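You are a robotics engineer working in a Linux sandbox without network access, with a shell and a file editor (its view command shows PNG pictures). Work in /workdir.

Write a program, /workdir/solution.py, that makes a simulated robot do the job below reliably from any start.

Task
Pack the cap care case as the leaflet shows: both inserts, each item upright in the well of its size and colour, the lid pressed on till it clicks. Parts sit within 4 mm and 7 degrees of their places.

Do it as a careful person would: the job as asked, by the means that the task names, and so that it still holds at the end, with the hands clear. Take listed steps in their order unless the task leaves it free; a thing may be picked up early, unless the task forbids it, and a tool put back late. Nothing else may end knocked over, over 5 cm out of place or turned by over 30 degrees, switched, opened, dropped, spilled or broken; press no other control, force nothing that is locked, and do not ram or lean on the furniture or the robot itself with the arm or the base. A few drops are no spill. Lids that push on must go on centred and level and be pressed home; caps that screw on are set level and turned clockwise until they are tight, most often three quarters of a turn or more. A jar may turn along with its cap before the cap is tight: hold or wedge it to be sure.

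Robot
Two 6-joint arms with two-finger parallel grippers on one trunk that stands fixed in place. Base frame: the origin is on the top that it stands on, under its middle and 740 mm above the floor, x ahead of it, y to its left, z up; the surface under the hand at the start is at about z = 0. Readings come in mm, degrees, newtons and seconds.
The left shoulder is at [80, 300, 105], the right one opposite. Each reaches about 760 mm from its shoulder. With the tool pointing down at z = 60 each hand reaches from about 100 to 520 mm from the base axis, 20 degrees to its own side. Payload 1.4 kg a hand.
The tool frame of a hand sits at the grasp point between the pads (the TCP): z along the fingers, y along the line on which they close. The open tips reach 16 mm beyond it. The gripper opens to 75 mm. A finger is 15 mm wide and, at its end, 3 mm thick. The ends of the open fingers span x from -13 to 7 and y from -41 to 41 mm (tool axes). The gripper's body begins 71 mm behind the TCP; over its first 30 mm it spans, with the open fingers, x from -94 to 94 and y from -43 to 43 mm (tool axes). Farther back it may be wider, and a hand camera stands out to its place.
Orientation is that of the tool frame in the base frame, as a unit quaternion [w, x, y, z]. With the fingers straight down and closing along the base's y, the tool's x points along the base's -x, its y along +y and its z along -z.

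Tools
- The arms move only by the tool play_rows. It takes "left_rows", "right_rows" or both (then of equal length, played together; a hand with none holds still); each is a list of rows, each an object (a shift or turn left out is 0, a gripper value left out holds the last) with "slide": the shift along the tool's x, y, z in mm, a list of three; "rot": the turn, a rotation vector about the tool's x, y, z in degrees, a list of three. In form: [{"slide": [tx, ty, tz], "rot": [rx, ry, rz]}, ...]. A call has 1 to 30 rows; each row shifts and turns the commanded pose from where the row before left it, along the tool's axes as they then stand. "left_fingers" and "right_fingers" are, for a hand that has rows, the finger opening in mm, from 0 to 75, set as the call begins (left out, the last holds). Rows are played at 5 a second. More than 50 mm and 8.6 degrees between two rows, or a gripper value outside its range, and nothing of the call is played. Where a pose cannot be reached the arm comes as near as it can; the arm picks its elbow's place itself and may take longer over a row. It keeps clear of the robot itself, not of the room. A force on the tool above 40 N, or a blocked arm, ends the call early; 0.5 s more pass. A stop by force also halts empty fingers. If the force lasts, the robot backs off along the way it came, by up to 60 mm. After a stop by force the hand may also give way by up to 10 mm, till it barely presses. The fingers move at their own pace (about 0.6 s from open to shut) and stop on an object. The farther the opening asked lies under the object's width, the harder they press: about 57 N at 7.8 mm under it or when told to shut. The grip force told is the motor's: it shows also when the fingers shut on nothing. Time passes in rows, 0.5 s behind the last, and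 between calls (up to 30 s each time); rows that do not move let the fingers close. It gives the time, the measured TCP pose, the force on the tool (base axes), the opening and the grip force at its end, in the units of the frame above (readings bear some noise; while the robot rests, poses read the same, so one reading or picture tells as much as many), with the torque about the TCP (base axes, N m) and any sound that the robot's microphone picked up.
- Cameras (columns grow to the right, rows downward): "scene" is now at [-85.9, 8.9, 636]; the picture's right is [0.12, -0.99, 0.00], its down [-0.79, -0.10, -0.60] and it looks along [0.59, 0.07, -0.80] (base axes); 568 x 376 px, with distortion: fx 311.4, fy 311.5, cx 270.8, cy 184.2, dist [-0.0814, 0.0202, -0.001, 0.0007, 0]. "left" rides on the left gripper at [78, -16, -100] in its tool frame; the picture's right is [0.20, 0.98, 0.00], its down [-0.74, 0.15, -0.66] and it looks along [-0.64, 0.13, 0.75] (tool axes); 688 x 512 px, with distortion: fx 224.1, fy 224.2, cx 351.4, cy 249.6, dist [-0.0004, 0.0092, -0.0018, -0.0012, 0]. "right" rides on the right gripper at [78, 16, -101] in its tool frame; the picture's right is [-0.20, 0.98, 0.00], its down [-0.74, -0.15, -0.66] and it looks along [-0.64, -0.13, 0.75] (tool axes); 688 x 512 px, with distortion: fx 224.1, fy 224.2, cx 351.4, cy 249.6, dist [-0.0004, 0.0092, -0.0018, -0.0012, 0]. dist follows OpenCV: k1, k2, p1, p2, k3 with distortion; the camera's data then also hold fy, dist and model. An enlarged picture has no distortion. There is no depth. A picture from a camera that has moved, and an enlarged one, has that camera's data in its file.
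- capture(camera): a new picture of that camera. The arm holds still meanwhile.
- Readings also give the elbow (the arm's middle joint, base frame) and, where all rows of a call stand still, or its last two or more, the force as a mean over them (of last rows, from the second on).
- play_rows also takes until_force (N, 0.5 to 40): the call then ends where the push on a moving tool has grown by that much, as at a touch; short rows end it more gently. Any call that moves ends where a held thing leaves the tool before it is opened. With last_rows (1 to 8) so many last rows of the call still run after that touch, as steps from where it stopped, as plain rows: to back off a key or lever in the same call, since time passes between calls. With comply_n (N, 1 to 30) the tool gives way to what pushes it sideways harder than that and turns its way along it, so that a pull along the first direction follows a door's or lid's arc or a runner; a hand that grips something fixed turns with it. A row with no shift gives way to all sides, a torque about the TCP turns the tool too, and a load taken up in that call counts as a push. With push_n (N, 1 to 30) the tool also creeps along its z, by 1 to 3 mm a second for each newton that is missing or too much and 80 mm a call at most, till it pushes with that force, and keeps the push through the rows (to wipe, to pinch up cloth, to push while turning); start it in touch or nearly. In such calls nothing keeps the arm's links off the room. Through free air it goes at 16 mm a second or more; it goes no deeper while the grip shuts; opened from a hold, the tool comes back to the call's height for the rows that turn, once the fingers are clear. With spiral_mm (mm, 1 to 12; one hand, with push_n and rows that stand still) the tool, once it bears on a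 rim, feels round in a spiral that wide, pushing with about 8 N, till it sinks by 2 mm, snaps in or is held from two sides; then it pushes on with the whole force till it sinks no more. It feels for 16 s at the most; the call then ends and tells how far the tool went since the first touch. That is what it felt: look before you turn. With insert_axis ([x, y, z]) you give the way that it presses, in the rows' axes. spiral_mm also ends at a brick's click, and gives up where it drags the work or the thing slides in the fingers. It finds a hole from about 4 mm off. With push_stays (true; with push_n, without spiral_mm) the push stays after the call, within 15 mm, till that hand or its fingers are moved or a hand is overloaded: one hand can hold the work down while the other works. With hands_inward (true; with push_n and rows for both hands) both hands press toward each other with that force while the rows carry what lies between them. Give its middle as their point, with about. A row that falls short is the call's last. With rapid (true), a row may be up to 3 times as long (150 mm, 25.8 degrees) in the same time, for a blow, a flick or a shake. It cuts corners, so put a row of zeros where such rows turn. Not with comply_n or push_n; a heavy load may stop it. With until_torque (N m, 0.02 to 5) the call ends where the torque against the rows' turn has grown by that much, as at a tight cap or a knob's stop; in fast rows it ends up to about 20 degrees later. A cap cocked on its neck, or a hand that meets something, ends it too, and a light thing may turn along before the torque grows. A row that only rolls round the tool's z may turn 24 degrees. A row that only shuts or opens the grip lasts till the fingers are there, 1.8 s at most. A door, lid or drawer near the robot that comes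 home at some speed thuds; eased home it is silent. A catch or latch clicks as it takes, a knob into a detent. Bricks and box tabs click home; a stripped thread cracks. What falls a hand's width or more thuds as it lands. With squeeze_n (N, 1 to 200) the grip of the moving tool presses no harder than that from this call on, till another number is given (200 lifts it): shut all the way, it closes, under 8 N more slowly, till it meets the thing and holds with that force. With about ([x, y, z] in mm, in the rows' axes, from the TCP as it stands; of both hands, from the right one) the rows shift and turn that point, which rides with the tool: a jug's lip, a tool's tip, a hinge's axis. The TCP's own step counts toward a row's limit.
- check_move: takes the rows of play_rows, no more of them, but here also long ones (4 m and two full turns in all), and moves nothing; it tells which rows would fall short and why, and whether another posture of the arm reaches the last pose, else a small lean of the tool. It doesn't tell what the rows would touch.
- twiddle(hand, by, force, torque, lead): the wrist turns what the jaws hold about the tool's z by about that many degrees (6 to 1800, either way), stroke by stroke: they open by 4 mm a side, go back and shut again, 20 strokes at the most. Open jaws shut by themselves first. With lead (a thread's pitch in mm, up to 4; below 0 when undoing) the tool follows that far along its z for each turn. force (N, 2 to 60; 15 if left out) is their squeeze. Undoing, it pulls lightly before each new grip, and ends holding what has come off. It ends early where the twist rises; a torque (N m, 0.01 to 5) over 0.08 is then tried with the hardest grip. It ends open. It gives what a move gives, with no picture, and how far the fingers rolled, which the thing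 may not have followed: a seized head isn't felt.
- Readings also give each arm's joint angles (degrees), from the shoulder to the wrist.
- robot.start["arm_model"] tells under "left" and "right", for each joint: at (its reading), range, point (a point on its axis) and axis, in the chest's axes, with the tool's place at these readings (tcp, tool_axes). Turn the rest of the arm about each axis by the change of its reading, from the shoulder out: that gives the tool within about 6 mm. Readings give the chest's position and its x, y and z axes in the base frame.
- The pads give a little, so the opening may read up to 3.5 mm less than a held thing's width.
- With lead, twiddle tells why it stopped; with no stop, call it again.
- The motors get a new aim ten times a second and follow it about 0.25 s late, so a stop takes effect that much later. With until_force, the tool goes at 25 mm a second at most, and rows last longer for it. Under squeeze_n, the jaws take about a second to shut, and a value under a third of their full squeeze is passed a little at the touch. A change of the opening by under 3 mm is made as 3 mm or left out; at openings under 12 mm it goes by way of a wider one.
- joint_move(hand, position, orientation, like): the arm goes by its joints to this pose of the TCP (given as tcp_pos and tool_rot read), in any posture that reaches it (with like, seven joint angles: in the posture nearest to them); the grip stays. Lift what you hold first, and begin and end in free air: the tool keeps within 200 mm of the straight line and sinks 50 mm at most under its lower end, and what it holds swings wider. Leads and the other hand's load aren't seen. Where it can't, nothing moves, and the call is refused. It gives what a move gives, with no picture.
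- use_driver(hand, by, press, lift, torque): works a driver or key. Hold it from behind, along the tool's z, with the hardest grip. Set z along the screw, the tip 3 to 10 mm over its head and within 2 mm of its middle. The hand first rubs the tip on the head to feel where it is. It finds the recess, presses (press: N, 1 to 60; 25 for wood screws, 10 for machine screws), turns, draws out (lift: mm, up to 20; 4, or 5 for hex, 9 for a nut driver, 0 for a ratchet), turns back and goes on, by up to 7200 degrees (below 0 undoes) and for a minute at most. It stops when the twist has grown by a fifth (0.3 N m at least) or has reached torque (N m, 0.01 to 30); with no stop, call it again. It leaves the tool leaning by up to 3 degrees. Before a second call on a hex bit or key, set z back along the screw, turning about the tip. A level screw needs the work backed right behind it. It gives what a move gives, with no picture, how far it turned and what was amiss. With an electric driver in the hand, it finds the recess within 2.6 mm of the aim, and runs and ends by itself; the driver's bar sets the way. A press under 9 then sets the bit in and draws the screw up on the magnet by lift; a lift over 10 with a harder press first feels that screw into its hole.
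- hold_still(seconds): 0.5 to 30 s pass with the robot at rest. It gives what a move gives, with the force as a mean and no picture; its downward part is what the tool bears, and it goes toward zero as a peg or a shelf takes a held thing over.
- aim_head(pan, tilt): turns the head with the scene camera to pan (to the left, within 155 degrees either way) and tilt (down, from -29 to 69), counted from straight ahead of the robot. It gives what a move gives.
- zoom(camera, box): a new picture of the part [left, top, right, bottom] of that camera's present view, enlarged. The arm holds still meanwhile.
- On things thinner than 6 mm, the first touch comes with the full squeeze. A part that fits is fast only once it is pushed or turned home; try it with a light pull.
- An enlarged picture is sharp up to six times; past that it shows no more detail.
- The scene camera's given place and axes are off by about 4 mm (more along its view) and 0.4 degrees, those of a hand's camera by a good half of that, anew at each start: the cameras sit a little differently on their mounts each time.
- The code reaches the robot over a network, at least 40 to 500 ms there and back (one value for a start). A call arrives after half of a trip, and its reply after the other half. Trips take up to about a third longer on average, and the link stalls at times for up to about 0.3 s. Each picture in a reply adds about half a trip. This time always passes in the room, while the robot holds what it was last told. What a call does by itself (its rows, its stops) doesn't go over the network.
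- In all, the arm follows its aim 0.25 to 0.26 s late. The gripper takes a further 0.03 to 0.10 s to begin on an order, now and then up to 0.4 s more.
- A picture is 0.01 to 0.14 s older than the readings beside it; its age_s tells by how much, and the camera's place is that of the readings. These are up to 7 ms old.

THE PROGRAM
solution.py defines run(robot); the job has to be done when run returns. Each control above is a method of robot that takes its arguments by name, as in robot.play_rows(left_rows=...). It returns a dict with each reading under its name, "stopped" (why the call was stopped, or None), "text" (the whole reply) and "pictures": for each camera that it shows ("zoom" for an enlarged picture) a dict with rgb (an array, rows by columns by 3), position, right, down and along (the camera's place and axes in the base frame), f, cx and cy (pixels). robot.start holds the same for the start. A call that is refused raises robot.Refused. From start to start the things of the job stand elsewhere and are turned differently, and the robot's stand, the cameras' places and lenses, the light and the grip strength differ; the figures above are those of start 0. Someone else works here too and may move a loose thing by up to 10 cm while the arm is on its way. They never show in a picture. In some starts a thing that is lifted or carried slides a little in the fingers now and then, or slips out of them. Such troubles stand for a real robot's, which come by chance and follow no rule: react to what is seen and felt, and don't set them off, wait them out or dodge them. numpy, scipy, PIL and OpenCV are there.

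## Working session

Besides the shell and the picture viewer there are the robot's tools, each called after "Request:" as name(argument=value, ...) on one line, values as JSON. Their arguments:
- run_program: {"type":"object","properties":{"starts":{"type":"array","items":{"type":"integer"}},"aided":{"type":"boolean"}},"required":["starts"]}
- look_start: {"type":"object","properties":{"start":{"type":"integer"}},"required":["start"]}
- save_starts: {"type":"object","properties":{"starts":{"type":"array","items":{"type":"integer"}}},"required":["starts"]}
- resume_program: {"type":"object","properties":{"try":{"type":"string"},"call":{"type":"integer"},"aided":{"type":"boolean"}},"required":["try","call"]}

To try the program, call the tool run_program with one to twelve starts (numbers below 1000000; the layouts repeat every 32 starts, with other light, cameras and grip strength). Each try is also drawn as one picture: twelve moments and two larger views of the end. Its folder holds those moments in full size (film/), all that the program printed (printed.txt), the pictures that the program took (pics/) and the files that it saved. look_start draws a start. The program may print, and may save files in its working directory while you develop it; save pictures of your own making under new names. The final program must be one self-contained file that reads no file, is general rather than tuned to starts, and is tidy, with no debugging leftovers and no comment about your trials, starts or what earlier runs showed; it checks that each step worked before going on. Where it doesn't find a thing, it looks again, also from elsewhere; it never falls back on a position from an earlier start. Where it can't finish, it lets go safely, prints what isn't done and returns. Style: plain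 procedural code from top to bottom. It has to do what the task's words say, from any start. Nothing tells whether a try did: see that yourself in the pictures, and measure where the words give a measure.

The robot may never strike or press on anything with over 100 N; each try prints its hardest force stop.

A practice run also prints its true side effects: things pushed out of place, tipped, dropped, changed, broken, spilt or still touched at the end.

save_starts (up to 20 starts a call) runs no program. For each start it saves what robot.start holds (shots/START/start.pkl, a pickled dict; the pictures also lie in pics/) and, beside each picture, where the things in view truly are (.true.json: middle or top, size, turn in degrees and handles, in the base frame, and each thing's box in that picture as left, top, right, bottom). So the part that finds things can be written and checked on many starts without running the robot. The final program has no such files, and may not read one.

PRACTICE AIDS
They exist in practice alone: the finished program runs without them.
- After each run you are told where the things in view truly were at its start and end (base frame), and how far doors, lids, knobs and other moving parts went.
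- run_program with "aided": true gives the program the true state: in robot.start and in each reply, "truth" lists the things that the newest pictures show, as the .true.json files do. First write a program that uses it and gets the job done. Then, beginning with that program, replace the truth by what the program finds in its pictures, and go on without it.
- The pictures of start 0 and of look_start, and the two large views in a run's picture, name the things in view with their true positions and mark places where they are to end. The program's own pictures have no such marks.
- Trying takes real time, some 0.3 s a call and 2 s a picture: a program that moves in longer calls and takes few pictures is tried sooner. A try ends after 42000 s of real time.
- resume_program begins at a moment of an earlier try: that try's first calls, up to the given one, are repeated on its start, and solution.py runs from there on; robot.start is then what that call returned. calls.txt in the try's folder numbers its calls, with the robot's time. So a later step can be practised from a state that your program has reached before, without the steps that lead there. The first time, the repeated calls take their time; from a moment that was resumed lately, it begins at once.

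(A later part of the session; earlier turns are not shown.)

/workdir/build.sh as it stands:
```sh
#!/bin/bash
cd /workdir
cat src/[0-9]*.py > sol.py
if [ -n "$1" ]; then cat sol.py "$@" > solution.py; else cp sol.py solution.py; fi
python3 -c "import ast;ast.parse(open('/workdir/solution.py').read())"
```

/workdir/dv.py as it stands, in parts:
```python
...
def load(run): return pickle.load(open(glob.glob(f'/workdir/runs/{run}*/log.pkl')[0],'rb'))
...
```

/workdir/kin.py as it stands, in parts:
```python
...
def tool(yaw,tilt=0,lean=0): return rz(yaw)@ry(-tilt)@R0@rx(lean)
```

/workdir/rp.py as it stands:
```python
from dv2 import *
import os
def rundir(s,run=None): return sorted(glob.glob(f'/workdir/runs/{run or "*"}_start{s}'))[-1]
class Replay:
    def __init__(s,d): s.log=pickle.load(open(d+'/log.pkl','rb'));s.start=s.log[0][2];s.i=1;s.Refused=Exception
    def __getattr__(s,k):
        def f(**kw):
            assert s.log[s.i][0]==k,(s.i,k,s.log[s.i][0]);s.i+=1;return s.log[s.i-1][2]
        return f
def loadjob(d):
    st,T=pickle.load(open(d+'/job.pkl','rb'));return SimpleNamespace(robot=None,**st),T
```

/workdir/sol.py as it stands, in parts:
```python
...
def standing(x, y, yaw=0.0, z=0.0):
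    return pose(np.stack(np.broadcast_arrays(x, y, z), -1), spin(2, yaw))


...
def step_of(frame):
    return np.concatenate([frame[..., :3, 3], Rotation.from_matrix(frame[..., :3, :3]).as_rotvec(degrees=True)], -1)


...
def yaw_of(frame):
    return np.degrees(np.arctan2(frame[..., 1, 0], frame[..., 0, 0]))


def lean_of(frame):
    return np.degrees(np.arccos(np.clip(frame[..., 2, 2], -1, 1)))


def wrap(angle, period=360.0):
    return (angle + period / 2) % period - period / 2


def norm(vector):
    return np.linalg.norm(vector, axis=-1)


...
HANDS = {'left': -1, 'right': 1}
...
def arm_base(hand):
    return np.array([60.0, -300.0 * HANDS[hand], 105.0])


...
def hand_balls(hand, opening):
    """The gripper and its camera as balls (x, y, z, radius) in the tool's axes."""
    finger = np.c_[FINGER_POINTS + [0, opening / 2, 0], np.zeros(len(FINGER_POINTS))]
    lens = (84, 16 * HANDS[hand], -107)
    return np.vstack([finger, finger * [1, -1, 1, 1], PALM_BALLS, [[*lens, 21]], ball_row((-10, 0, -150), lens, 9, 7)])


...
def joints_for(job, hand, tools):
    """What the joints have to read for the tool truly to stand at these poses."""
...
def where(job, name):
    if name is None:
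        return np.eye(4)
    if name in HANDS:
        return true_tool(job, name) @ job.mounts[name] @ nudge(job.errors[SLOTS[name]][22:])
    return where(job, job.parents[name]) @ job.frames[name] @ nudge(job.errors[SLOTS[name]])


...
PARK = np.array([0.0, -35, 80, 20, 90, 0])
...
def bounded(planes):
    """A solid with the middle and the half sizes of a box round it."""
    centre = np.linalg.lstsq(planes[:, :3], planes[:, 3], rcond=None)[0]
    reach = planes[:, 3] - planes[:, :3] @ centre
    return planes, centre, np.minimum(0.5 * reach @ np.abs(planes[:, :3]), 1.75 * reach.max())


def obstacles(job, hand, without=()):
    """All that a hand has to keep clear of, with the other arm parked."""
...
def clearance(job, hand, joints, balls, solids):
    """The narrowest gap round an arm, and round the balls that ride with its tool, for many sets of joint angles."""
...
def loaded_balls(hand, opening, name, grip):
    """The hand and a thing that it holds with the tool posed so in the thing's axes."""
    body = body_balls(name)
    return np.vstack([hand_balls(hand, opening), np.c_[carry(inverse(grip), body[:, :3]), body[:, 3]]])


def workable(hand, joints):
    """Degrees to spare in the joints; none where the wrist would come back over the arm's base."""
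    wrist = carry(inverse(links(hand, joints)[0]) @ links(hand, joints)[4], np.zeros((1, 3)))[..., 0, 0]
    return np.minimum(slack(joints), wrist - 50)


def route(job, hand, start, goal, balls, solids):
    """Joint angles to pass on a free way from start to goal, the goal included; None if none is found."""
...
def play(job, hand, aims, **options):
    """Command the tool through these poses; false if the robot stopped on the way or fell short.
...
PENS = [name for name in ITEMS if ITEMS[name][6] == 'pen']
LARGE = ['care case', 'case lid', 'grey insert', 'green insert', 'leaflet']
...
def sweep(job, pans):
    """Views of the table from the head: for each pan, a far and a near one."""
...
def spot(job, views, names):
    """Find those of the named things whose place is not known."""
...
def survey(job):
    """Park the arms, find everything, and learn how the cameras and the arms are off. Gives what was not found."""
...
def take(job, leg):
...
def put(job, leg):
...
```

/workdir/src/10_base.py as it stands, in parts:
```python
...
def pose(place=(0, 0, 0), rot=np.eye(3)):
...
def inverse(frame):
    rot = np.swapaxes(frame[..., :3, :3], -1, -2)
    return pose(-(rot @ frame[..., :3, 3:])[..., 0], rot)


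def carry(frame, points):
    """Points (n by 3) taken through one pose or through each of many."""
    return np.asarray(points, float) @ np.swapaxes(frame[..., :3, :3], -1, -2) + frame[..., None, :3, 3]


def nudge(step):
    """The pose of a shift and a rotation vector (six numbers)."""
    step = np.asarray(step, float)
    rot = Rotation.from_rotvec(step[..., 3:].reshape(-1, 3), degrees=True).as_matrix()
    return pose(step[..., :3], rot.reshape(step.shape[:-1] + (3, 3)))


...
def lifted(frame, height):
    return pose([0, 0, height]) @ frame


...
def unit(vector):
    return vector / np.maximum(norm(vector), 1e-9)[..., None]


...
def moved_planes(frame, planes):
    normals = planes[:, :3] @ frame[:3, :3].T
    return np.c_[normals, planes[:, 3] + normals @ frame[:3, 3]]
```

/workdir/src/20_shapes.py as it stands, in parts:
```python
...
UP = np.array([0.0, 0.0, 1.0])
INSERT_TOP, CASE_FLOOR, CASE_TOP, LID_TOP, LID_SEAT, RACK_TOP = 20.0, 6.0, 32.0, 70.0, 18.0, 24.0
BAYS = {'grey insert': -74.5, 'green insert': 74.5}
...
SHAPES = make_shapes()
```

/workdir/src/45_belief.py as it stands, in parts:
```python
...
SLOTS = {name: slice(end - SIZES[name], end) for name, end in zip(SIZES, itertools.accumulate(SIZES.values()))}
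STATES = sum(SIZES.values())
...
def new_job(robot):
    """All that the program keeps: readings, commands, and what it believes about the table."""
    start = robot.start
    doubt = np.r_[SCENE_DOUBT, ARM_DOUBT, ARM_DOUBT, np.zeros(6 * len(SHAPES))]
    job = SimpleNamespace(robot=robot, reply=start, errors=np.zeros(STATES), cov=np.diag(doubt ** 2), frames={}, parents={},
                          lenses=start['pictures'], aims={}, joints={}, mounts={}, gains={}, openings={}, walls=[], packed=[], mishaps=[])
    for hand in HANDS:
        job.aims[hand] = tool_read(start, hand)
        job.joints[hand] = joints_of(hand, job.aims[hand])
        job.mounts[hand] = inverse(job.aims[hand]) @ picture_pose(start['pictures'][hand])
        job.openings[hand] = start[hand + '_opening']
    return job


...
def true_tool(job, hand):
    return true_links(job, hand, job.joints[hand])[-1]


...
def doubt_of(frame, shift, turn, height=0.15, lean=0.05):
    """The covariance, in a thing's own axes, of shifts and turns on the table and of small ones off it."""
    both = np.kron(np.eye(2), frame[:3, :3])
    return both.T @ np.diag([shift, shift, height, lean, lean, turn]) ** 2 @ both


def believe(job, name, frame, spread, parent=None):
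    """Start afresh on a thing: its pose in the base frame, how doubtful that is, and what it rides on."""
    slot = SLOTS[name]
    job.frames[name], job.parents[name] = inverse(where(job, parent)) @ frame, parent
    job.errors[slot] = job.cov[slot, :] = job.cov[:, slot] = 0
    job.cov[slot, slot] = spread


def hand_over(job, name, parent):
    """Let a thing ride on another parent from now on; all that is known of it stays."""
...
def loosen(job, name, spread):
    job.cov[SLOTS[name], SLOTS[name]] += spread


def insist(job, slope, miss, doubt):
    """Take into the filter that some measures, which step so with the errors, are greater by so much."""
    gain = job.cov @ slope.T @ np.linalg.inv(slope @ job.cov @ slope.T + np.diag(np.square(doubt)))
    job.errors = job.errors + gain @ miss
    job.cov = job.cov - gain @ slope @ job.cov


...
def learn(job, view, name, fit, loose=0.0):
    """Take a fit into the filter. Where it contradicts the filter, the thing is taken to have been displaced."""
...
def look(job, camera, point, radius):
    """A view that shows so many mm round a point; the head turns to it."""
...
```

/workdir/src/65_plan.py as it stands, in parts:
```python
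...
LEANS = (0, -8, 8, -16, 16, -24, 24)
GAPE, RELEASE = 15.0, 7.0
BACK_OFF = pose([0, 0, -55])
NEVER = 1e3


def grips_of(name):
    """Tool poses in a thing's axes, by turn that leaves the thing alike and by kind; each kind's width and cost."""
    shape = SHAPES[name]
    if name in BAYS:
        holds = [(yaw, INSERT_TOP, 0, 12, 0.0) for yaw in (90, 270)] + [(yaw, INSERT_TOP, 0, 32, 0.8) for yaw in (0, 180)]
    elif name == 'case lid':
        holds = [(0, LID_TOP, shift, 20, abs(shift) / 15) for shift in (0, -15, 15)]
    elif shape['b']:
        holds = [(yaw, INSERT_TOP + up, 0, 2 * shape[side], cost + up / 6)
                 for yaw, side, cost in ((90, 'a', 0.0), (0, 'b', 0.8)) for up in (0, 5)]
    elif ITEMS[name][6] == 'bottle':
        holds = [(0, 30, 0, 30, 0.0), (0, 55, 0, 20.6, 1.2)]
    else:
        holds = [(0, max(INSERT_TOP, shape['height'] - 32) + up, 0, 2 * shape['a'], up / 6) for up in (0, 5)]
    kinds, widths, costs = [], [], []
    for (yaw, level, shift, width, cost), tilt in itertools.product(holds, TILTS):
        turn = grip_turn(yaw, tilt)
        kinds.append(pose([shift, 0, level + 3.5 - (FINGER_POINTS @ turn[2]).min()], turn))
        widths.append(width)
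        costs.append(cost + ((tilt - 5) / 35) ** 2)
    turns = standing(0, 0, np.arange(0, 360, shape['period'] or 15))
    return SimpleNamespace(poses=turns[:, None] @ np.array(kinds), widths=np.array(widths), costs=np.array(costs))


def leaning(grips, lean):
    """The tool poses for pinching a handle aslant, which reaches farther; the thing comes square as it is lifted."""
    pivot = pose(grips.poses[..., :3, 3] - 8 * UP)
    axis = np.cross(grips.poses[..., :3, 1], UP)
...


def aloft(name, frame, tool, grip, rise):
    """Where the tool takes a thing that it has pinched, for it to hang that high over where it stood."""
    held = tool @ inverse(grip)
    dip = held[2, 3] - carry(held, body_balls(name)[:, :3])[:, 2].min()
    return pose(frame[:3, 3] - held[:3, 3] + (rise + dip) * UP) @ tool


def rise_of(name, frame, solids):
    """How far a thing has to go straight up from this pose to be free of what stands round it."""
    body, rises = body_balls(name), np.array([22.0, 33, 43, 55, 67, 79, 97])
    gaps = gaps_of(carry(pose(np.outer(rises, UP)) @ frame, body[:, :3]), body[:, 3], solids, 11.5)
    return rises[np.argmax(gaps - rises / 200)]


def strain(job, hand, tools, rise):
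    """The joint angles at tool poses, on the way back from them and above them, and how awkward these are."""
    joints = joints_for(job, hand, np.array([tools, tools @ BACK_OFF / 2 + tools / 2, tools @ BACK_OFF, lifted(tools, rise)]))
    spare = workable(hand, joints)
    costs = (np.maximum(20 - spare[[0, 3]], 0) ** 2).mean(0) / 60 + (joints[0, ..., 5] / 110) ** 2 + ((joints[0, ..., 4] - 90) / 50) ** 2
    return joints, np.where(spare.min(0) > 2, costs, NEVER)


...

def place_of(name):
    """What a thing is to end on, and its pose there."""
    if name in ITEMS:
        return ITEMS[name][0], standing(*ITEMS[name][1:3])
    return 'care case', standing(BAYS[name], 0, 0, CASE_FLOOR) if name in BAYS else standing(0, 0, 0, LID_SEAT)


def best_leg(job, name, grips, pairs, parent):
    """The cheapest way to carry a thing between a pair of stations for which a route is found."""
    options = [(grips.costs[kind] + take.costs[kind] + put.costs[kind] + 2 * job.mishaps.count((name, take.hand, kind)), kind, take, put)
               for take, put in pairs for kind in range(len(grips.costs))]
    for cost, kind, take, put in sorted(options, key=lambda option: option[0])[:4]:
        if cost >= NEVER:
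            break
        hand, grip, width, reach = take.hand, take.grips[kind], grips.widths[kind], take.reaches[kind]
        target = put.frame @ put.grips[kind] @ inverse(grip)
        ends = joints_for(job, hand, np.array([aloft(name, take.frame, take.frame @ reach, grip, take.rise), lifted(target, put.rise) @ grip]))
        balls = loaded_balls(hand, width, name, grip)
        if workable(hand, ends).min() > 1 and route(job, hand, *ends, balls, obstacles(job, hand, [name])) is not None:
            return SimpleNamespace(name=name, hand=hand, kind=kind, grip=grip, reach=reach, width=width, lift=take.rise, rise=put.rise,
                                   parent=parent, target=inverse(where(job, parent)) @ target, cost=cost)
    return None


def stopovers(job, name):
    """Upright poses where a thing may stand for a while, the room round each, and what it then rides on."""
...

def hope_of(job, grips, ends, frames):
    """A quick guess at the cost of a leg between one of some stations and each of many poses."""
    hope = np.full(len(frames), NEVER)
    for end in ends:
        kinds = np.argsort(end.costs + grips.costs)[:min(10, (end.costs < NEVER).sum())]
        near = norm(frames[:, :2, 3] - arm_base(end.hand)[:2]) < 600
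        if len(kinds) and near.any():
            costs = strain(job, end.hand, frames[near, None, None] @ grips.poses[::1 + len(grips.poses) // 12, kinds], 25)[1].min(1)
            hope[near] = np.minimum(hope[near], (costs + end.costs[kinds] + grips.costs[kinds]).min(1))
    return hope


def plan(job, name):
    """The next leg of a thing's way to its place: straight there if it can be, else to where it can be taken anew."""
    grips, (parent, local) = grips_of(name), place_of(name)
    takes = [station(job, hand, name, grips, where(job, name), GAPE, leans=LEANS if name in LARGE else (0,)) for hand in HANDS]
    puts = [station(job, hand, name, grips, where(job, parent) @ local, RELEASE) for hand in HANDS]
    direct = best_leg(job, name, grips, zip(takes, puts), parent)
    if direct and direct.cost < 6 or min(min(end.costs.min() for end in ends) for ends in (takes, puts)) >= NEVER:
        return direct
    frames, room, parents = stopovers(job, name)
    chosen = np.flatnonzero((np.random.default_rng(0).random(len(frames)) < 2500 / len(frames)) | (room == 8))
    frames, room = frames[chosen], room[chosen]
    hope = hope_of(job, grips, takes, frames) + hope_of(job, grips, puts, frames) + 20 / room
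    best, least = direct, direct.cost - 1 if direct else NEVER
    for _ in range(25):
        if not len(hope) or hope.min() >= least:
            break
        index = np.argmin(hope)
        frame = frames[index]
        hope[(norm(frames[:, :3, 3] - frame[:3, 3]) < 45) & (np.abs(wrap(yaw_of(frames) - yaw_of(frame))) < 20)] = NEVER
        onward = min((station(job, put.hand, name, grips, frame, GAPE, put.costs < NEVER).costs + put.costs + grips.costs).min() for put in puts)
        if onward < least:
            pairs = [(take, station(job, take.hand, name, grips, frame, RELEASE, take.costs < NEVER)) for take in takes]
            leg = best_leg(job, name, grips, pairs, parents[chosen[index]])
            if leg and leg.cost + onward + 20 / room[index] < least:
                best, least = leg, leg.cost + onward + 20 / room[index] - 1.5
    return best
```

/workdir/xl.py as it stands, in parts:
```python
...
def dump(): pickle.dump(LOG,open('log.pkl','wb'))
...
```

```bash
cd /workdir; python3 - <<'E'
p='src/65_plan.py';s=open(p).read()
a=s.index('def aloft');b=s.index('def rise_of')
s=s[:a]+'''def aloft(job, hand, name, frame, tool, grip, rise):
    """The tool's pose for a held thing to hang that high over a pose; where the wrist can't bend so far, it hangs aslant."""
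    shape = SHAPES[name]
    foot = list(itertools.product((-shape['a'], shape['a']), (-shape['b'], shape['b']), [0]))

    def hung(tool):
        held = tool @ inverse(grip)
        dip = held[..., 2, 3] - carry(held, foot)[..., 2].min(-1)
        return pose(frame[:3, 3] - held[..., :3, 3] + (rise + dip)[..., None] * UP) @ tool

    ease = np.clip(1.6 * (joints_for(job, hand, hung(tool))[..., 3:4] - 80), 0, 18)
    axis = unit(np.cross(tool[..., :3, 3] - arm_base(hand), UP))
    return hung(nudge(np.concatenate([0 * axis, ease * axis], -1)) @ tool)


def backed_off(name, tool, share=1.0):
    """The tool drawn back along its fingers till they are clear of the thing."""
    return tool @ pose(-share * (58 if 'bottle' in name else 40) * UP)


'''+s[b:]
a=s.index('def strain');b=s.index('def place_of')
s=s[:a]+'''def strain(job, hand, name, tools):
    """The joint angles at tool poses, on the way back from them and above them, and how awkward these are."""
    joints = joints_for(job, hand, np.array([tools, backed_off(name, tools, 0.5), backed_off(name, tools), lifted(tools, 28)]))
    spare = workable(hand, joints)
    costs = (np.maximum(20 - spare[[0, 3]], 0) ** 2).mean(0) / 60 + (joints[0, ..., 5] / 110) ** 2 + ((joints[0, ..., 4] - 90) / 50) ** 2
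    return joints, np.where(spare.min(0) > 2, costs, NEVER)


def station(job, hand, name, grips, frame, gape, kinds=True, leans=(0,)):
    """What it costs to take a thing, or to let it go, at this pose: for each kind of grip, at its best turn and lean."""
    solids = obstacles(job, hand, [name])
    itself = [bounded(moved_planes(frame, planes)) for planes in SHAPES[name]['solids']]
    reaches, held = np.concatenate([leaning(grips, lean) for lean in leans]), np.tile(grips.poses, (len(leans), 1, 1, 1))
    rise, tools = rise_of(name, frame, solids), frame @ reaches
    joints, costs = strain(job, hand, name, tools)
    joints = np.concatenate([joints, [joints_for(job, hand, aloft(job, hand, name, frame, tools, held, rise))]])
    costs += np.repeat(np.square(leans) / 130, len(grips.poses))[:, None]
    costs = np.where(kinds & (np.abs((frame @ held)[..., 2, 1]) < 0.2) & (workable(hand, joints[-1]) > 2), costs, NEVER)
    for width in set(grips.widths):
        for stage in range(5):
            pick = (costs < NEVER) & (grips.widths == width)
            if pick.any():
                balls = hand_balls(hand, width + gape * (stage < 3))
                costs[pick] += NEVER * (clearance(job, hand, joints[stage, pick], balls, solids + itself * (stage < 3)) < 1)
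        pick = (costs < NEVER) & (grips.widths == width)
        if pick.any():
            room = clearance(job, hand, joints_for(job, hand, lifted(tools[pick], 6)), hand_balls(hand, width + gape), solids)
            costs[pick] += np.maximum(9.5 - room, 0) / 3
    best = costs.argmin(0), np.arange(len(grips.widths))
    return SimpleNamespace(hand=hand, frame=frame, rise=rise, costs=costs[best], reaches=reaches[best], grips=held[best], above=joints[-1][best])


'''+s[b:]
s=s.replace('''        ends = joints_for(job, hand, np.array([aloft(name, take.frame, take.frame @ reach, grip, take.rise), lifted(target, put.rise) @ grip]))
        balls = loaded_balls(hand, width, name, grip)
        if workable(hand, ends).min() > 1 and route(job, hand, *ends, balls, obstacles(job, hand, [name])) is not None:
''','''        balls = loaded_balls(hand, width, name, grip)
        if route(job, hand, take.above[kind], put.above[kind], balls, obstacles(job, hand, [name])) is not None:
''')
s=s.replace("BACK_OFF = pose([0, 0, -55])\n","")
s=s.replace("def hope_of(job, grips,","def hope_of(job, name, grips,").replace("hope_of(job, grips,","hope_of(job, name, grips,")
s=s.replace("strain(job, end.hand, frames[near, None, None] @ grips.poses[::1 + len(grips.poses) // 12, kinds], 25)","strain(job, end.hand, name, frames[near, None, None] @ grips.poses[::1 + len(grips.poses) // 12, kinds])")
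open(p,'w').write(s)
p='src/10_base.py';s=open(p).read()
open(p,'w').write(s)
E
./build.sh; export OMP_NUM_THREADS=1 OPENBLAS_NUM_THREADS=1; timeout 570 python3 h8.py $(seq 32 47) > /tmp/a.txt 2>&1 & OMP_NUM_THREADS=1 timeout 570 python3 h8.py $(seq 48 63) > /tmp/b.txt 2>&1; wait; cat /tmp/a.txt /tmp/b.txt
```

```text
32 0 12s case :l t16 L24 c5.9
33 1 11s grey :r t31 L8 c2.9 | case :l t38 L8 c2.6
34 2 15s FAIL balm jar [[0, 0], [18, 22]] at [151. 300.] 0 | case :l t31 L8 c3.3
35 3 102s grey :r t8 L8 c1.1 | green:r t31 L8 c1.3 | case :Rl t31 L8 c1.9
36 4 11s grey :r t38 L8 c3.6 | case :l t24 L16 c3.5
37 5 23s 
38 6 30s grey :r t38 L8 c3.4 | case :l t31 L24 c6.7
39 7 25s 
40 8 12s case :l t44 L8 c3.1
41 9 32s grey :r t31 L8 c2.8
42 10 16s green:r t50 L8 c5.3 | grey :Rr t24 c0.6 | case :l t38 L16 c4.1
43 11 14s green:Rr t44 L8 c3.5
44 12 19s green:r t50 L16 c6.5 | grey :r t24 L8 c3.5 | case :Rl t8 L16 c3.2
45 13 19s green:Rr t50 L8 c2.4 | case :Rl t8 L16 c2.8
46 14 13s green:r t24 L8 c2.5 | case :l t50 L8 c4.3
47 15 13s green:r t50 L16 c3.8
48 16 13s grey :r t38 L8 c3.4 | green:r t8 L16 c5.0 | case :l t44 L8 c3.7
49 17 11s green:r t38 L8 c1.7
50 18 14s grey :Rr t31 c0.6 | FAIL case lid [[0, 0], [33, 13]] at [549. 635.] 121
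51 19 16s green:r t16 L8 c2.8 | grey :r t8 L8 c2.5 | case :l t16 L8 c1.1
Traceback (most recent call last):
  File "/workdir/h8.py", line 23, in <module>
    for s in sys.argv[1:]: sim(int(s),len(sys.argv)==2)
                           ~~~^^^^^^^^^^^^^^^^^^^^^^^^^
  File "/workdir/h8.py", line 9, in sim
    t=time.time();leg=plan(job,n);p,l=place_of(n)
                      ~~~~^^^^^^^
  File "/workdir/sol.py", line 1490, in plan
    takes = [station(job, hand, name, grips, where(job, name), GAPE, leans=LEANS if name in LARGE else (0,)) for hand in HANDS]
                                             ~~~~~^^^^^^^^^^^
  File "/workdir/sol.py", line 774, in where
    return where(job, job.parents[name]) @ job.frames[name] @ nudge(job.errors[SLOTS[name]])
                                           ~~~~~~~~~~^^^^^^
KeyError: 'lint refill'
```

```bash
cd /workdir; python3 - <<'E'
p='src/65_plan.py';s=open(p).read()
a=s.index('def plan(')
s=s[:a]+'''def plan(job, name):
    """The next leg of a thing's way to its place: straight there if it can be, else to where it can be taken anew."""
    usual, (parent, local), holder = grips_of(name), place_of(name), job.parents[name]
    grips, place = usual, where(job, parent) @ local
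    puts = [station(job, hand, name, usual, place, RELEASE) for hand in HANDS]
    if holder in HANDS:
        grip = inverse(where(job, name)) @ true_tool(job, holder)
        grips = SimpleNamespace(poses=turns_of(name) @ grip, widths=np.array([job.openings[holder] + 1]), costs=np.zeros(1), kinds=['held'])
        takes = [SimpleNamespace(hand=holder, rise=0, costs=np.zeros(1), reaches=[grip], grips=[grip], above=[job.joints[holder]])]
        pairs = [(takes[0], station(job, holder, name, grips, place, RELEASE))] * ((name, holder, 'held') not in job.mishaps[-1:])
    else:
        takes = [station(job, hand, name, usual, where(job, name), GAPE, leans=LEANS if name in LARGE else (0,)) for hand in HANDS]
        pairs = zip(takes, puts)
    best = best_leg(job, name, grips, pairs, parent)
    if best and best.cost < 6 or min(min(end.costs.min() for end in ends) for ends in (takes, puts)) >= NEVER:
        return best
    frames, room, parents = stopovers(job, name)
    chosen = np.flatnonzero((np.random.default_rng(0).random(len(frames)) < 2500 / len(frames)) | (room == 8))
    frames, room = frames[chosen], room[chosen]
    hope = hope_of(job, name, grips, takes, frames) + hope_of(job, name, usual, puts, frames) + 20 / room
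    least = best.cost - 1 if best else NEVER
    for _ in range(25):
        if not len(hope) or hope.min() >= least:
            break
        index = np.argmin(hope)
        frame = frames[index]
        hope[(norm(frames[:, :3, 3] - frame[:3, 3]) < 45) & (np.abs(wrap(yaw_of(frames) - yaw_of(frame))) < 20)] = NEVER
        onward = 20 / room[index] + min((station(job, put.hand, name, usual, frame, GAPE, put.costs < NEVER).costs + put.costs + usual.costs).min()
                                        for put in puts)
        if onward < least:
            pairs = [(take, station(job, take.hand, name, grips, frame, RELEASE, take.costs < NEVER)) for take in takes]
            leg = best_leg(job, name, grips, pairs, parents[chosen[index]])
            if leg and leg.cost + onward < least:
                best, least = leg, leg.cost + onward - 1.5
    return best


'''
s=s.replace('''    turns = standing(0, 0, np.arange(0, 360, shape['period'] or 15))
    return SimpleNamespace(poses=turns[:, None] @ np.array(kinds), widths=np.array(widths), costs=np.array(costs))
''','''    return SimpleNamespace(poses=turns_of(name) @ np.array(poses), widths=np.array(widths), costs=np.array(costs), kinds=range(len(poses)))
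''')
s=s.replace("kinds, widths, costs = [], [], []","poses, widths, costs = [], [], []").replace("kinds.append(pose([shift","poses.append(pose([shift")
s=s.replace('''def grips_of(name):
    """Tool poses in a thing's axes, by turn that leaves the thing alike and by kind; each kind's width and cost."""''','''def turns_of(name):
    """The turns that leave a thing alike, as a column."""
    return standing(0, 0, np.arange(0, 360, SHAPES[name]['period'] or 15))[:, None]


def grips_of(name):
    """Tool poses in a thing's axes, by turn and by kind; each kind's width and cost."""''')
s=s.replace("2 * job.mishaps.count((name, take.hand, kind)), kind, take, put)","2 * job.mishaps.count((name, take.hand, grips.kinds[kind])),\n                kind, take, put)")
s=s.replace("hand=hand, kind=kind, grip=grip","hand=hand, kind=grips.kinds[kind], grip=grip")
open(p,'w').write(s)
E
cat > src/80_handle.py <<'E'
# ---------------------------------------------------------------- picking up and putting down

SQUEEZE = 25.0
SLIP = np.diag([3, 3, 3, 4, 4, 4]) ** 2


def work_fingers(job, hand, opening, **options):
    return play(job, hand, [job.aims[hand]], fingers=opening, **options)


def close_look(job, camera, name):
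    shape = SHAPES[name]
    return look(job, camera, carry(where(job, name), [shape['middle']])[0], shape['extent'] + 15)


def grade(fit):
    return fit['support'] * fit['colour'] ** 0.2 if fit else 0.0


def check(job, view, name, *chances):
    """Refine what is believed of a thing, which may have been displaced by one of the chances; false if it isn't seen."""
    best, loose = measure(job, view, name), chances[0]
    for chance in chances:
        if grade(best) < 0.7:
            fit = measure(job, view, name, chance)
            if grade(fit) > grade(best) + 0.03:
                best, loose = fit, chance
    if grade(best) < 0.5:
        return False
    learn(job, view, name, best, loose)
    return True


def forget(job, name):
    """A thing is not where it was believed to be."""
    job.last_seen[name] = where(job, name)
    del job.frames[name], job.parents[name]


def differs(first, second, shift, turn):
    step = step_of(inverse(first) @ second)
    return norm(step[:3]) > shift or norm(step[3:]) > turn


def grip_on(job, leg):
    return inverse(where(job, leg.name)) @ true_tool(job, leg.hand)


def holds(job, leg):
    """Whether the fingers still have the thing between them."""
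    if abs(job.openings[leg.hand] - leg.width) < 6.5:
        return True
    forget(job, leg.name)
    return False


def centre_on(job, hand, name):
    """The fingers hold a thing in their middle: that tells how the hand's camera is seated."""
    slots = np.r_[np.arange(STATES)[SLOTS[hand]][22:], np.arange(STATES)[SLOTS[name]]]
    trials = job.errors[slots] + 0.01 * np.eye(13, 12, -1)
    held = job.mounts[hand] @ nudge(trials[:, :6]) @ job.frames[name] @ nudge(trials[:, 6:])
    offsets = carry(held, [inverse(held[0])[2, 3] * UP])[:, 0, 1]
    slope = np.zeros((1, STATES))
    slope[0, slots] = (offsets[1:] - offsets[0]) / 0.01
    insist(job, slope, -offsets[:1], [0.4])


def take(job, leg):
    """Pick a thing up; false if that didn't go as planned."""
    hand, name = leg.hand, leg.name
    frame = where(job, name)
    if not travel(job, hand, joints_for(job, hand, backed_off(name, frame @ leg.reach)), fingers=leg.width + GAPE):
        return False
    for share in (0.45, 0):
        if not check(job, close_look(job, hand, name), name, doubt_of(frame, 5, 5)):
            forget(job, name)
            return False
        if differs(frame, where(job, name), 7, 8) or not glide(job, hand, backed_off(name, where(job, name) @ leg.reach, share), 7):
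            return False
    work_fingers(job, hand, 0, squeeze_n=200 if name in LARGE else SQUEEZE)
    if not holds(job, leg):
        work_fingers(job, hand, leg.width + GAPE)
        glide(job, hand, backed_off(name, true_tool(job, hand)), 8)
        return False
    frame, tool = where(job, name), true_tool(job, hand)
    loosen(job, name, doubt_of(frame, 1.5, 2, 0.5, 0.7))
    hand_over(job, name, hand)
    if differs(leg.grip, leg.reach, 0.1, 1):
        believe(job, name, tool @ inverse(leg.grip), SLIP, hand)
    glide(job, hand, [lifted(tool, leg.lift - 10), aloft(job, hand, name, frame, tool, grip_on(job, leg), leg.lift)], 6)
    if not holds(job, leg) or not check(job, close_look(job, hand, name), name, SLIP, 9 * SLIP):
        return False
    centre_on(job, hand, name)
    return not differs(leg.grip, grip_on(job, leg), 5, 6)


def put(job, leg):
    """Carry the held thing to the end of its leg and let it go there; false if that didn't go as planned."""
    hand, name, shape = leg.hand, leg.name, SHAPES[leg.name]
    rim = {'care case': CASE_TOP - leg.target[2, 3], None: 3}.get(leg.parent, INSERT_TOP)

    def target():
        return where(job, leg.parent) @ leg.target

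    def tool_for(height):
        return lifted(target(), height) @ grip_on(job, leg)

    def miss():
        return step_of(inverse(target()) @ where(job, name))

    def aim():
        view = look(job, hand, (target()[:3, 3] + where(job, name)[:3, 3]) / 2 + 25 * UP, shape['extent'] + 35)
        return (holds(job, leg) and check(job, view, name, SLIP, 9 * SLIP) and not differs(grip, grip_on(job, leg), 5, 6)
                and (not leg.parent or check(job, view, leg.parent, doubt_of(where(job, leg.parent), 3, 1.5))))

    grip = grip_on(job, leg)
    arrived = travel(job, hand, joints_for(job, hand, aloft(job, hand, name, target(), tool_for(0), grip, leg.rise)))
    if not (holds(job, leg) and arrived and aim()):
        return False
    glide(job, hand, tool_for(rim + 5), 4)
    for _ in range(4):
        for tolerance in np.linspace(0.8, 1.3, 5) if leg.parent else [4]:
            if not aim():
                return False
            if norm(miss()[:2]) + np.radians(abs(miss()[5])) * shape['b'] / 2 < tolerance and miss()[2] > rim:
                break
            glide(job, hand, [tool_for(rim + 10), tool_for(rim + 5)], 3)
        glide(job, hand, tool_for(rim - 7), 2.5)
        if miss()[2] < rim - 3 or not leg.parent:
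            for _ in range(2):
                if miss()[2] > 1.5:
                    glide(job, hand, tool_for(-1.5), 3, until_force=15)
            if miss()[2] < 4:
                break
        glide(job, hand, [tool_for(rim + 15), tool_for(rim + 7)], 3)
    else:
        job.mishaps.append((name, hand, 'held'))
        return False
    hand_over(job, name, leg.parent)
    believe(job, name, target(), doubt_of(target(), *((0.7, 1) if leg.parent else (3, 2))), leg.parent)
    work_fingers(job, hand, leg.width + RELEASE)
    glide(job, hand, backed_off(name, true_tool(job, hand)), 8)
    if not check(job, close_look(job, hand, name), name, SLIP):
        forget(job, name)
        return False
    return True


E
cat > src/90_run.py <<'E'
# ---------------------------------------------------------------- the job

STEPS = [['balm jar', 'paste jar', 'wax jar'], ['proofer bottle', 'rinse bottle', 'wash bottle'],
         ['stain soap', 'felt brush', 'sweatband tape', 'suede eraser', 'lint refill'], PENS]


def in_place(job, name):
    parent, local = place_of(name)
    if job.parents.get(name) != parent:
        return False
    seen, period = inverse(where(job, parent) @ local) @ where(job, name), SHAPES[name]['period']
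    return norm(seen[:3, 3]) < 3 and lean_of(seen) < 5 and (not period or abs(wrap(yaw_of(seen), period)) < 5)


def search(job, name):
    for hand in HANDS:
        if np.abs(job.joints[hand] - PARK).max() > 6:
            travel(job, hand, PARK)
    if name in job.last_seen:
        spot(job, [look(job, 'scene', job.last_seen[name][:3, 3] * [1, 1, 0], 220)], [name])
    if name not in job.frames:
        spot(job, sweep(job, (66, 22, -22, -66)), [name])
    return name in job.frames


def pack(job, name):
    """Bring one thing to its place, whatever happens on the way."""
    for _ in range(10):
        if name not in job.frames and not search(job, name):
            return False
        if in_place(job, name):
            job.packed.append(name)
            return True
        leg = plan(job, name)
        if leg is None:
            return False
        if not ((job.parents[name] in HANDS or take(job, leg)) and put(job, leg)) and leg.kind != 'held':
            job.mishaps.insert(0, (name, leg.hand, leg.kind))
    return False


def order_of(job):
    inserts = sorted(BAYS, key=lambda name: -(where(job, 'care case') @ place_of(name)[1])[1, 3])
    return inserts + sum(STEPS, [])


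E
sed -i 's/packed=\[\], mishaps=\[\])/packed=[], mishaps=[], last_seen={})/' src/45_belief.py
cat > spy.py <<'E'


import pickle,time,traceback,os,glob
np.set_printoptions(precision=1,suppress=True,linewidth=170)
class Spy:
    """dev only: logs every call"""
    def __init__(s,robot,n=0): s.r=robot;s.n=n;s.start=robot.start;s.Refused=robot.Refused;s.log=[('start',{},robot.start)];s.truth={t['name']:t for t in robot.start.get('truth',[])};s.job=None
    def __getattr__(s,k):
        def f(**kw):
            s.n+=1
            r=getattr(s.r,k)(**kw);s.log.append((k,kw,{a:b for a,b in r.items() if a!='pictures' or KEEP}))
            for t in r.get('truth',[]):
                o=s.truth.get(t['name']);j=s.job
                if o and j and norm(np.subtract(o['centre'],t['centre']))>2.5 and t['name']!=getattr(j,'now',None):
                    note(j,'MOVED',t['name'],o['centre'],o['yaw'],'->',t['centre'],t['yaw'],'tilt',t['tilt'])
                s.truth[t['name']]=t
            if s.job and r.get('stopped'): note(s.job,'STOP',r['stopped'][:110])
            if s.job:
                for l in r.get('text','').split('\n'):
                    if any(w in l for w in ('sound','would','short','click','thud','left the','heard')) and l!=r.get('stopped'): note(s.job,'TEXT',l[:160])
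            return r
        return f
KEEP=False
def tpose(t): return standing(t['centre'][0],t['centre'][1],t['yaw'],t['foot_top_z'][0])
def jobstate(job): return {k:v for k,v in vars(job).items() if k!='robot'}
def snap(job):
    st=jobstate(job);st['reply']={k:v for k,v in st['reply'].items() if k!='pictures'}
    pickle.dump((st,job.robot.truth),open(f'snap{job.robot.n}.pkl','wb'));note(job,'snap')
def begin(robot):
    """fresh job, or the one saved at the call that this run resumes from"""
    if robot.start.get('time_s',1)==0:
        job=new_job(Spy(robot));job.robot.job=job
        return job,False
    d,n=open('/workdir/resume.txt').read().split()
    st,T=pickle.load(open(f'/workdir/runs/{d}/snap{n}.pkl','rb'))
    spy=Spy(robot,int(n));spy.truth.update(T)
    job=SimpleNamespace(robot=spy,**{**jobstate(new_job(spy)),**st}) if 'pictures' in robot.start and len(robot.start['pictures'])==3 else SimpleNamespace(robot=spy,**{'mishaps':[],'last_seen':{},**st})
    spy.job=job
    return job,True
def finish(job):
    pickle.dump(job.robot.log,open('log.pkl','wb'));pickle.dump((jobstate(job),job.robot.truth),open('job.pkl','wb'))
def note(job,*a):
    with open('notes.txt','a') as f: print(f'[{job.robot.n}]',*a,file=f)
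def tru(job,n):
    t=job.robot.truth.get(n);return t and (t['centre'],t['yaw'],t['tilt'])
def tiltof(G): return float(np.degrees(np.arctan2(-G[2,0],-G[2,2])))
_check,_plan,_take,_put,_glide,_pack,_forget,_travel,_centre_on,_measure=check,plan,take,put,glide,pack,forget,travel,centre_on,measure
FITS=[]
def measure(job,view,name,*a):
    f=_measure(job,view,name,*a);FITS.append(f);return f
def check(job,view,name,*a):
    FITS.clear();b=where(job,name);st={k:(v.copy() if hasattr(v,'copy') else v) for k,v in jobstate(job).items()}
    r=_check(job,view,name,*a)
    note(job,'  check' if r else '  CHECK FAILED',view['camera'],name,' '.join(f"{grade(f):.2f}/{f['share']:.1f}" if f else '-' for f in FITS),step_of(inverse(b)@where(job,name)))
    if not r or max(map(grade,FITS))<.6:
        st.pop('lenses');st.pop('reply')
        pickle.dump((st,{k:v for k,v in view.items() if k not in('tones','smooth')},name,a,job.robot.truth.get(name)),open(f'weak{job.robot.n}_{name[:4]}.pkl','wb'))
    return r
def plan(job,name):
    t=time.process_time();leg=_plan(job,name)
    if leg: note(job,'PLAN',name,leg.hand,leg.kind,f'tilt {tiltof(leg.grip):.0f} lean {norm(step_of(inverse(leg.grip)@leg.reach)[3:]):.0f} w {leg.width:.0f} cost {leg.cost:.1f}',leg.parent,leg.target[:3,3],f'{time.process_time()-t:.0f}s',tru(job,name),where(job,name)[:3,3])
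    else: note(job,'NO PLAN',name,tru(job,name),where(job,name)[:3,3])
    return leg
def take(job,leg):
    job.leg=None;r=_take(job,leg);note(job,'take' if r else 'TAKE FAILED',job.openings[leg.hand],tru(job,leg.name),step_of(inverse(leg.grip)@grip_on(job,leg)) if leg.name in job.frames else '');return r
def put(job,leg):
    job.leg=leg;r=_put(job,leg);job.leg=None;note(job,'put' if r else 'PUT FAILED',tru(job,leg.name),where(job,leg.name)[:3,3] if leg.name in job.frames else '');return r
def glide(job,hand,tools,*a,**k):
    leg=getattr(job,'leg',None);m=lambda:step_of(inverse(where(job,leg.parent)@leg.target)@where(job,leg.name))
    on=leg and job.parents.get(leg.name)==hand
    if on: b=m();want=step_of(inverse(where(job,leg.parent)@leg.target)@np.reshape(tools,(-1,4,4))[-1]@inverse(grip_on(job,leg)))[2]
    r=_glide(job,hand,tools,*a,**k)
    if on: note(job,f'  glide to {want:.0f}',b,'->',m(),job.reply[hand+'_ft_force'])
    else: note(job,'  glide err',step_of(inverse(np.reshape(tools,(-1,4,4))[-1])@true_tool(job,hand)))
    return r
def travel(job,hand,goal,**k):
    r=_travel(job,hand,goal,**k)
    if not r: note(job,'TRAVEL FAILED',hand,goal,job.joints[hand])
    return r
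def forget(job,name): note(job,'FORGET',name,tru(job,name));_forget(job,name)
def pack(job,name):
    job.now=name;r=_pack(job,name);job.now=None;note(job,'PACKED' if r else 'NOT PACKED',name,tru(job,name));snap(job);return r
E
cat > e16.py <<'E'
def run(robot):
    job,res=begin(robot)
    try:
        if not res: print('missing',survey(job));snap(job)
        bad=[n for n in order_of(job) if n not in job.packed and not (place_of(n)[0] in job.packed+['care case'] and not any(p in HANDS for p in job.parents.values()) and pack(job,n))]
        print('not packed',bad,'mishaps',job.mishaps,job.robot.n)
    finally: finish(job)
E
./build.sh spy.py e16.py
```

```text
(no output)
```

Request:
run_program(starts=[32,33,36,39], aided=true)

```text
start 32: the program ran to its end; ended at 106 s after 62 calls; force stops 0; side effects: pen insert is still touched; picture: runs/029_start32/film.png
truly, at the start (base frame, mm): care case middle [349.0, 182.0, 16.0], turned -91.0 degrees; grey insert middle [533.0, -165.0, 21.0], turned -93.0 degrees; wash bottle middle [171.0, 244.0, 39.0], turned 99.0 degrees; rinse bottle middle [493.0, 334.0, 39.0], turned -136.0 degrees; proofer bottle middle [239.0, 504.0, 39.0], turned -73.0 degrees; wax jar middle [324.0, 600.0, 22.0], turned 83.0 degrees; balm jar middle [329.0, 396.0, 22.0], turned 19.0 degrees; green insert middle [548.0, -349.0, 21.0], turned -90.0 degrees; red fabric pen middle [342.0, -100.0, 44.0], turned -79.0 degrees; black fabric pen middle [351.0, -144.0, 44.0], turned -79.0 degrees; purple fabric pen middle [360.0, -188.0, 44.0], turned -79.0 degrees; teal fabric pen middle [369.0, -232.0, 44.0], turned -79.0 degrees; suede eraser middle [154.0, 67.0, 22.0], turned -112.0 degrees; sweatband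 tape middle [150.0, -108.0, 21.0], turned 87.0 degrees; felt brush middle [188.0, -297.0, 22.0], turned 178.0 degrees; stain soap middle [142.0, -205.0, 22.0], turned 37.0 degrees
truly, at the end (base frame, mm): care case middle [349.0, 182.0, 16.0], turned -91.0 degrees; grey insert middle [533.0, -165.0, 21.0], turned -93.0 degrees; wash bottle middle [171.0, 244.0, 39.0], turned 99.0 degrees; rinse bottle middle [493.0, 334.0, 39.0], turned -136.0 degrees; proofer bottle middle [239.0, 504.0, 39.0], turned -73.0 degrees; wax jar middle [324.0, 600.0, 22.0], turned 83.0 degrees; paste jar middle [186.0, 387.0, 22.0], turned 6.0 degrees; balm jar middle [329.0, 396.0, 22.0], turned 19.0 degrees; green insert middle [353.0, 255.0, 64.0], turned 89.0 degrees; red fabric pen middle [342.0, -100.0, 44.0], turned -79.0 degrees; black fabric pen middle [351.0, -144.0, 44.0], turned -79.0 degrees; purple fabric pen middle [360.0, -188.0, 44.0], turned -79.0 degrees; teal fabric pen middle [369.0, -232.0, 44.0], turned -79.0 degrees; suede eraser middle [154.0, 67.0, 22.0], turned -112.0 degrees; sweatband tape middle [150.0, -108.0, 21.0], turned 87.0 degrees; felt brush middle [188.0, -297.0, 22.0], turned 178.0 degrees
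missing []
not packed ['green insert', 'grey insert', 'balm jar', 'paste jar', 'wax jar', 'proofer bottle', 'rinse bottle', 'wash bottle', 'stain soap', 'felt brush', 'sweatband tape', 'suede eraser', 'lint refill', 'teal fabric pen', 'purple fabric pen', 'black fabric pen', 'red fabric pen'] mishaps [('green insert', 'right', 32)] 62

start 33: the program ran to its end; ended at 249 s after 103 calls; force stops 0; side effects: jar insert is still touched; picture: runs/029_start33/film.png
truly, at the start (base frame, mm): care case middle [319.0, 119.0, 16.0], turned -90.0 degrees; grey insert middle [529.0, -173.0, 21.0], turned -90.0 degrees; wash bottle middle [217.0, 490.0, 39.0], turned -101.0 degrees; rinse bottle middle [316.0, 327.0, 39.0], turned -141.0 degrees; proofer bottle middle [484.0, 314.0, 39.0], turned -110.0 degrees; wax jar middle [318.0, 607.0, 22.0], turned -77.0 degrees; paste jar middle [128.0, 183.0, 22.0], turned -8.0 degrees; balm jar middle [396.0, 333.0, 22.0], turned -172.0 degrees; green insert middle [538.0, -347.0, 21.0], turned -85.0 degrees; red fabric pen middle [361.0, -91.0, 44.0], turned -91.0 degrees; black fabric pen middle [360.0, -136.0, 44.0], turned -91.0 degrees; purple fabric pen middle [359.0, -181.0, 44.0], turned -91.0 degrees; teal fabric pen middle [358.0, -226.0, 44.0], turned -91.0 degrees; suede eraser middle [136.0, -71.0, 22.0], turned 39.0 degrees; sweatband tape middle [269.0, -167.0, 21.0], turned -50.0 degrees; felt brush middle [252.0, -82.0, 22.0], turned -173.0 degrees
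truly, at the end (base frame, mm): care case middle [319.0, 119.0, 16.0], turned -90.0 degrees; grey insert middle [317.0, 41.0, 84.0], turned 91.0 degrees; rinse bottle middle [316.0, 327.0, 39.0], turned -141.0 degrees; proofer bottle middle [484.0, 314.0, 39.0], turned -110.0 degrees; wax jar middle [318.0, 607.0, 22.0], turned -77.0 degrees; paste jar middle [128.0, 183.0, 22.0], turned -8.0 degrees; balm jar middle [396.0, 333.0, 22.0], turned -172.0 degrees; green insert middle [319.0, 193.0, 27.0], turned 90.0 degrees; red fabric pen middle [361.0, -91.0, 44.0], turned -91.0 degrees; black fabric pen middle [360.0, -136.0, 44.0], turned -91.0 degrees; purple fabric pen middle [359.0, -181.0, 44.0], turned -91.0 degrees; teal fabric pen middle [358.0, -226.0, 44.0], turned -91.0 degrees; suede eraser middle [136.0, -71.0, 22.0], turned 39.0 degrees; sweatband tape middle [269.0, -167.0, 21.0], turned -50.0 degrees; felt brush middle [252.0, -82.0, 22.0], turned -173.0 degrees; stain soap middle [183.0, -219.0, 22.0], turned -153.0 degrees
missing []
not packed ['grey insert', 'balm jar', 'paste jar', 'wax jar', 'proofer bottle', 'rinse bottle', 'wash bottle', 'stain soap', 'felt brush', 'sweatband tape', 'suede eraser', 'lint refill', 'teal fabric pen', 'purple fabric pen', 'black fabric pen', 'red fabric pen'] mishaps [('grey insert', 'right', 26), ('green insert', 'right', 29)] 103

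start 36: the program ran to its end; ended at 116 s after 62 calls; force stops 0; side effects: pen insert is still touched; picture: runs/029_start36/film.png
truly, at the start (base frame, mm): care case middle [335.0, 140.0, 16.0], turned -90.0 degrees; grey insert middle [518.0, -176.0, 21.0], turned -86.0 degrees; wash bottle middle [182.0, 242.0, 39.0], turned -116.0 degrees; rinse bottle middle [343.0, 567.0, 39.0], turned -52.0 degrees; proofer bottle middle [180.0, 581.0, 39.0], turned -92.0 degrees; wax jar middle [131.0, 119.0, 22.0], turned 80.0 degrees; paste jar middle [309.0, 438.0, 22.0], turned 143.0 degrees; balm jar middle [487.0, 188.0, 22.0], turned 87.0 degrees; green insert middle [517.0, -344.0, 21.0], turned -91.0 degrees; red fabric pen middle [315.0, -94.0, 44.0], turned -68.0 degrees; black fabric pen middle [332.0, -136.0, 44.0], turned -68.0 degrees; purple fabric pen middle [348.0, -178.0, 44.0], turned -68.0 degrees; teal fabric pen middle [365.0, -219.0, 44.0], turned -68.0 degrees; suede eraser middle [196.0, -69.0, 22.0], turned 103.0 degrees; sweatband tape middle [483.0, 75.0, 21.0], turned -112.0 degrees; felt brush middle [128.0, -153.0, 22.0], turned 25.0 degrees
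truly, at the end (base frame, mm): care case middle [335.0, 140.0, 16.0], turned -90.0 degrees; grey insert middle [518.0, -176.0, 21.0], turned -86.0 degrees; wash bottle middle [182.0, 242.0, 39.0], turned -116.0 degrees; rinse bottle middle [343.0, 567.0, 39.0], turned -52.0 degrees; proofer bottle middle [180.0, 581.0, 39.0], turned -92.0 degrees; wax jar middle [131.0, 119.0, 22.0], turned 80.0 degrees; paste jar middle [309.0, 438.0, 22.0], turned 143.0 degrees; balm jar middle [487.0, 188.0, 22.0], turned 87.0 degrees; green insert middle [339.0, 212.0, 77.0], turned 90.0 degrees; red fabric pen middle [315.0, -94.0, 44.0], turned -68.0 degrees; black fabric pen middle [332.0, -136.0, 44.0], turned -68.0 degrees; purple fabric pen middle [348.0, -178.0, 44.0], turned -68.0 degrees; teal fabric pen middle [365.0, -219.0, 44.0], turned -68.0 degrees; suede eraser middle [196.0, -69.0, 22.0], turned 103.0 degrees; sweatband tape middle [483.0, 75.0, 21.0], turned -112.0 degrees; felt brush middle [128.0, -153.0, 22.0], turned 25.0 degrees
missing []
not packed ['green insert', 'grey insert', 'balm jar', 'paste jar', 'wax jar', 'proofer bottle', 'rinse bottle', 'wash bottle', 'stain soap', 'felt brush', 'sweatband tape', 'suede eraser', 'lint refill', 'teal fabric pen', 'purple fabric pen', 'black fabric pen', 'red fabric pen'] mishaps [('green insert', 'right', 30)] 62

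start 39: the program ran to its end; ended at 113 s after 62 calls; force stops 0; side effects: pen insert is still touched; picture: runs/029_start39/film.png
truly, at the start (base frame, mm): care case middle [235.0, 140.0, 16.0], turned -90.0 degrees; grey insert middle [410.0, -175.0, 21.0], turned -90.0 degrees; wash bottle middle [372.0, 223.0, 39.0], turned -163.0 degrees; rinse bottle middle [338.0, 352.0, 39.0], turned 157.0 degrees; proofer bottle middle [122.0, 505.0, 39.0], turned 160.0 degrees; wax jar middle [231.0, 365.0, 22.0], turned -122.0 degrees; paste jar middle [385.0, 286.0, 22.0], turned 120.0 degrees; balm jar middle [236.0, 517.0, 22.0], turned -163.0 degrees; green insert middle [428.0, -350.0, 21.0], turned -93.0 degrees; red fabric pen middle [267.0, -117.0, 44.0], turned -94.0 degrees; black fabric pen middle [264.0, -162.0, 44.0], turned -94.0 degrees; purple fabric pen middle [261.0, -207.0, 44.0], turned -94.0 degrees; teal fabric pen middle [259.0, -252.0, 44.0], turned -94.0 degrees; suede eraser middle [390.0, -18.0, 22.0], turned -47.0 degrees; sweatband tape middle [-9.0, -231.0, 21.0], turned 159.0 degrees; felt brush middle [133.0, -77.0, 22.0], turned 78.0 degrees
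truly, at the end (base frame, mm): care case middle [235.0, 140.0, 16.0], turned -90.0 degrees; grey insert middle [410.0, -175.0, 21.0], turned -90.0 degrees; wash bottle middle [372.0, 223.0, 39.0], turned -163.0 degrees; rinse bottle middle [338.0, 352.0, 39.0], turned 157.0 degrees; proofer bottle middle [122.0, 505.0, 39.0], turned 160.0 degrees; wax jar middle [231.0, 365.0, 22.0], turned -122.0 degrees; paste jar middle [385.0, 286.0, 22.0], turned 120.0 degrees; balm jar middle [236.0, 517.0, 22.0], turned -163.0 degrees; green insert middle [237.0, 211.0, 65.0], turned 90.0 degrees; red fabric pen middle [267.0, -117.0, 44.0], turned -94.0 degrees; black fabric pen middle [264.0, -162.0, 44.0], turned -94.0 degrees; purple fabric pen middle [261.0, -207.0, 44.0], turned -94.0 degrees; teal fabric pen middle [259.0, -252.0, 44.0], turned -94.0 degrees; suede eraser middle [390.0, -18.0, 22.0], turned -47.0 degrees; sweatband tape middle [-9.0, -231.0, 21.0], turned 159.0 degrees; felt brush middle [133.0, -77.0, 22.0], turned 78.0 degrees
missing []
not packed ['green insert', 'grey insert', 'balm jar', 'paste jar', 'wax jar', 'proofer bottle', 'rinse bottle', 'wash bottle', 'stain soap', 'felt brush', 'sweatband tape', 'suede eraser', 'lint refill', 'teal fabric pen', 'purple fabric pen', 'black fabric pen', 'red fabric pen'] mishaps [('green insert', 'right', 29)] 62
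```

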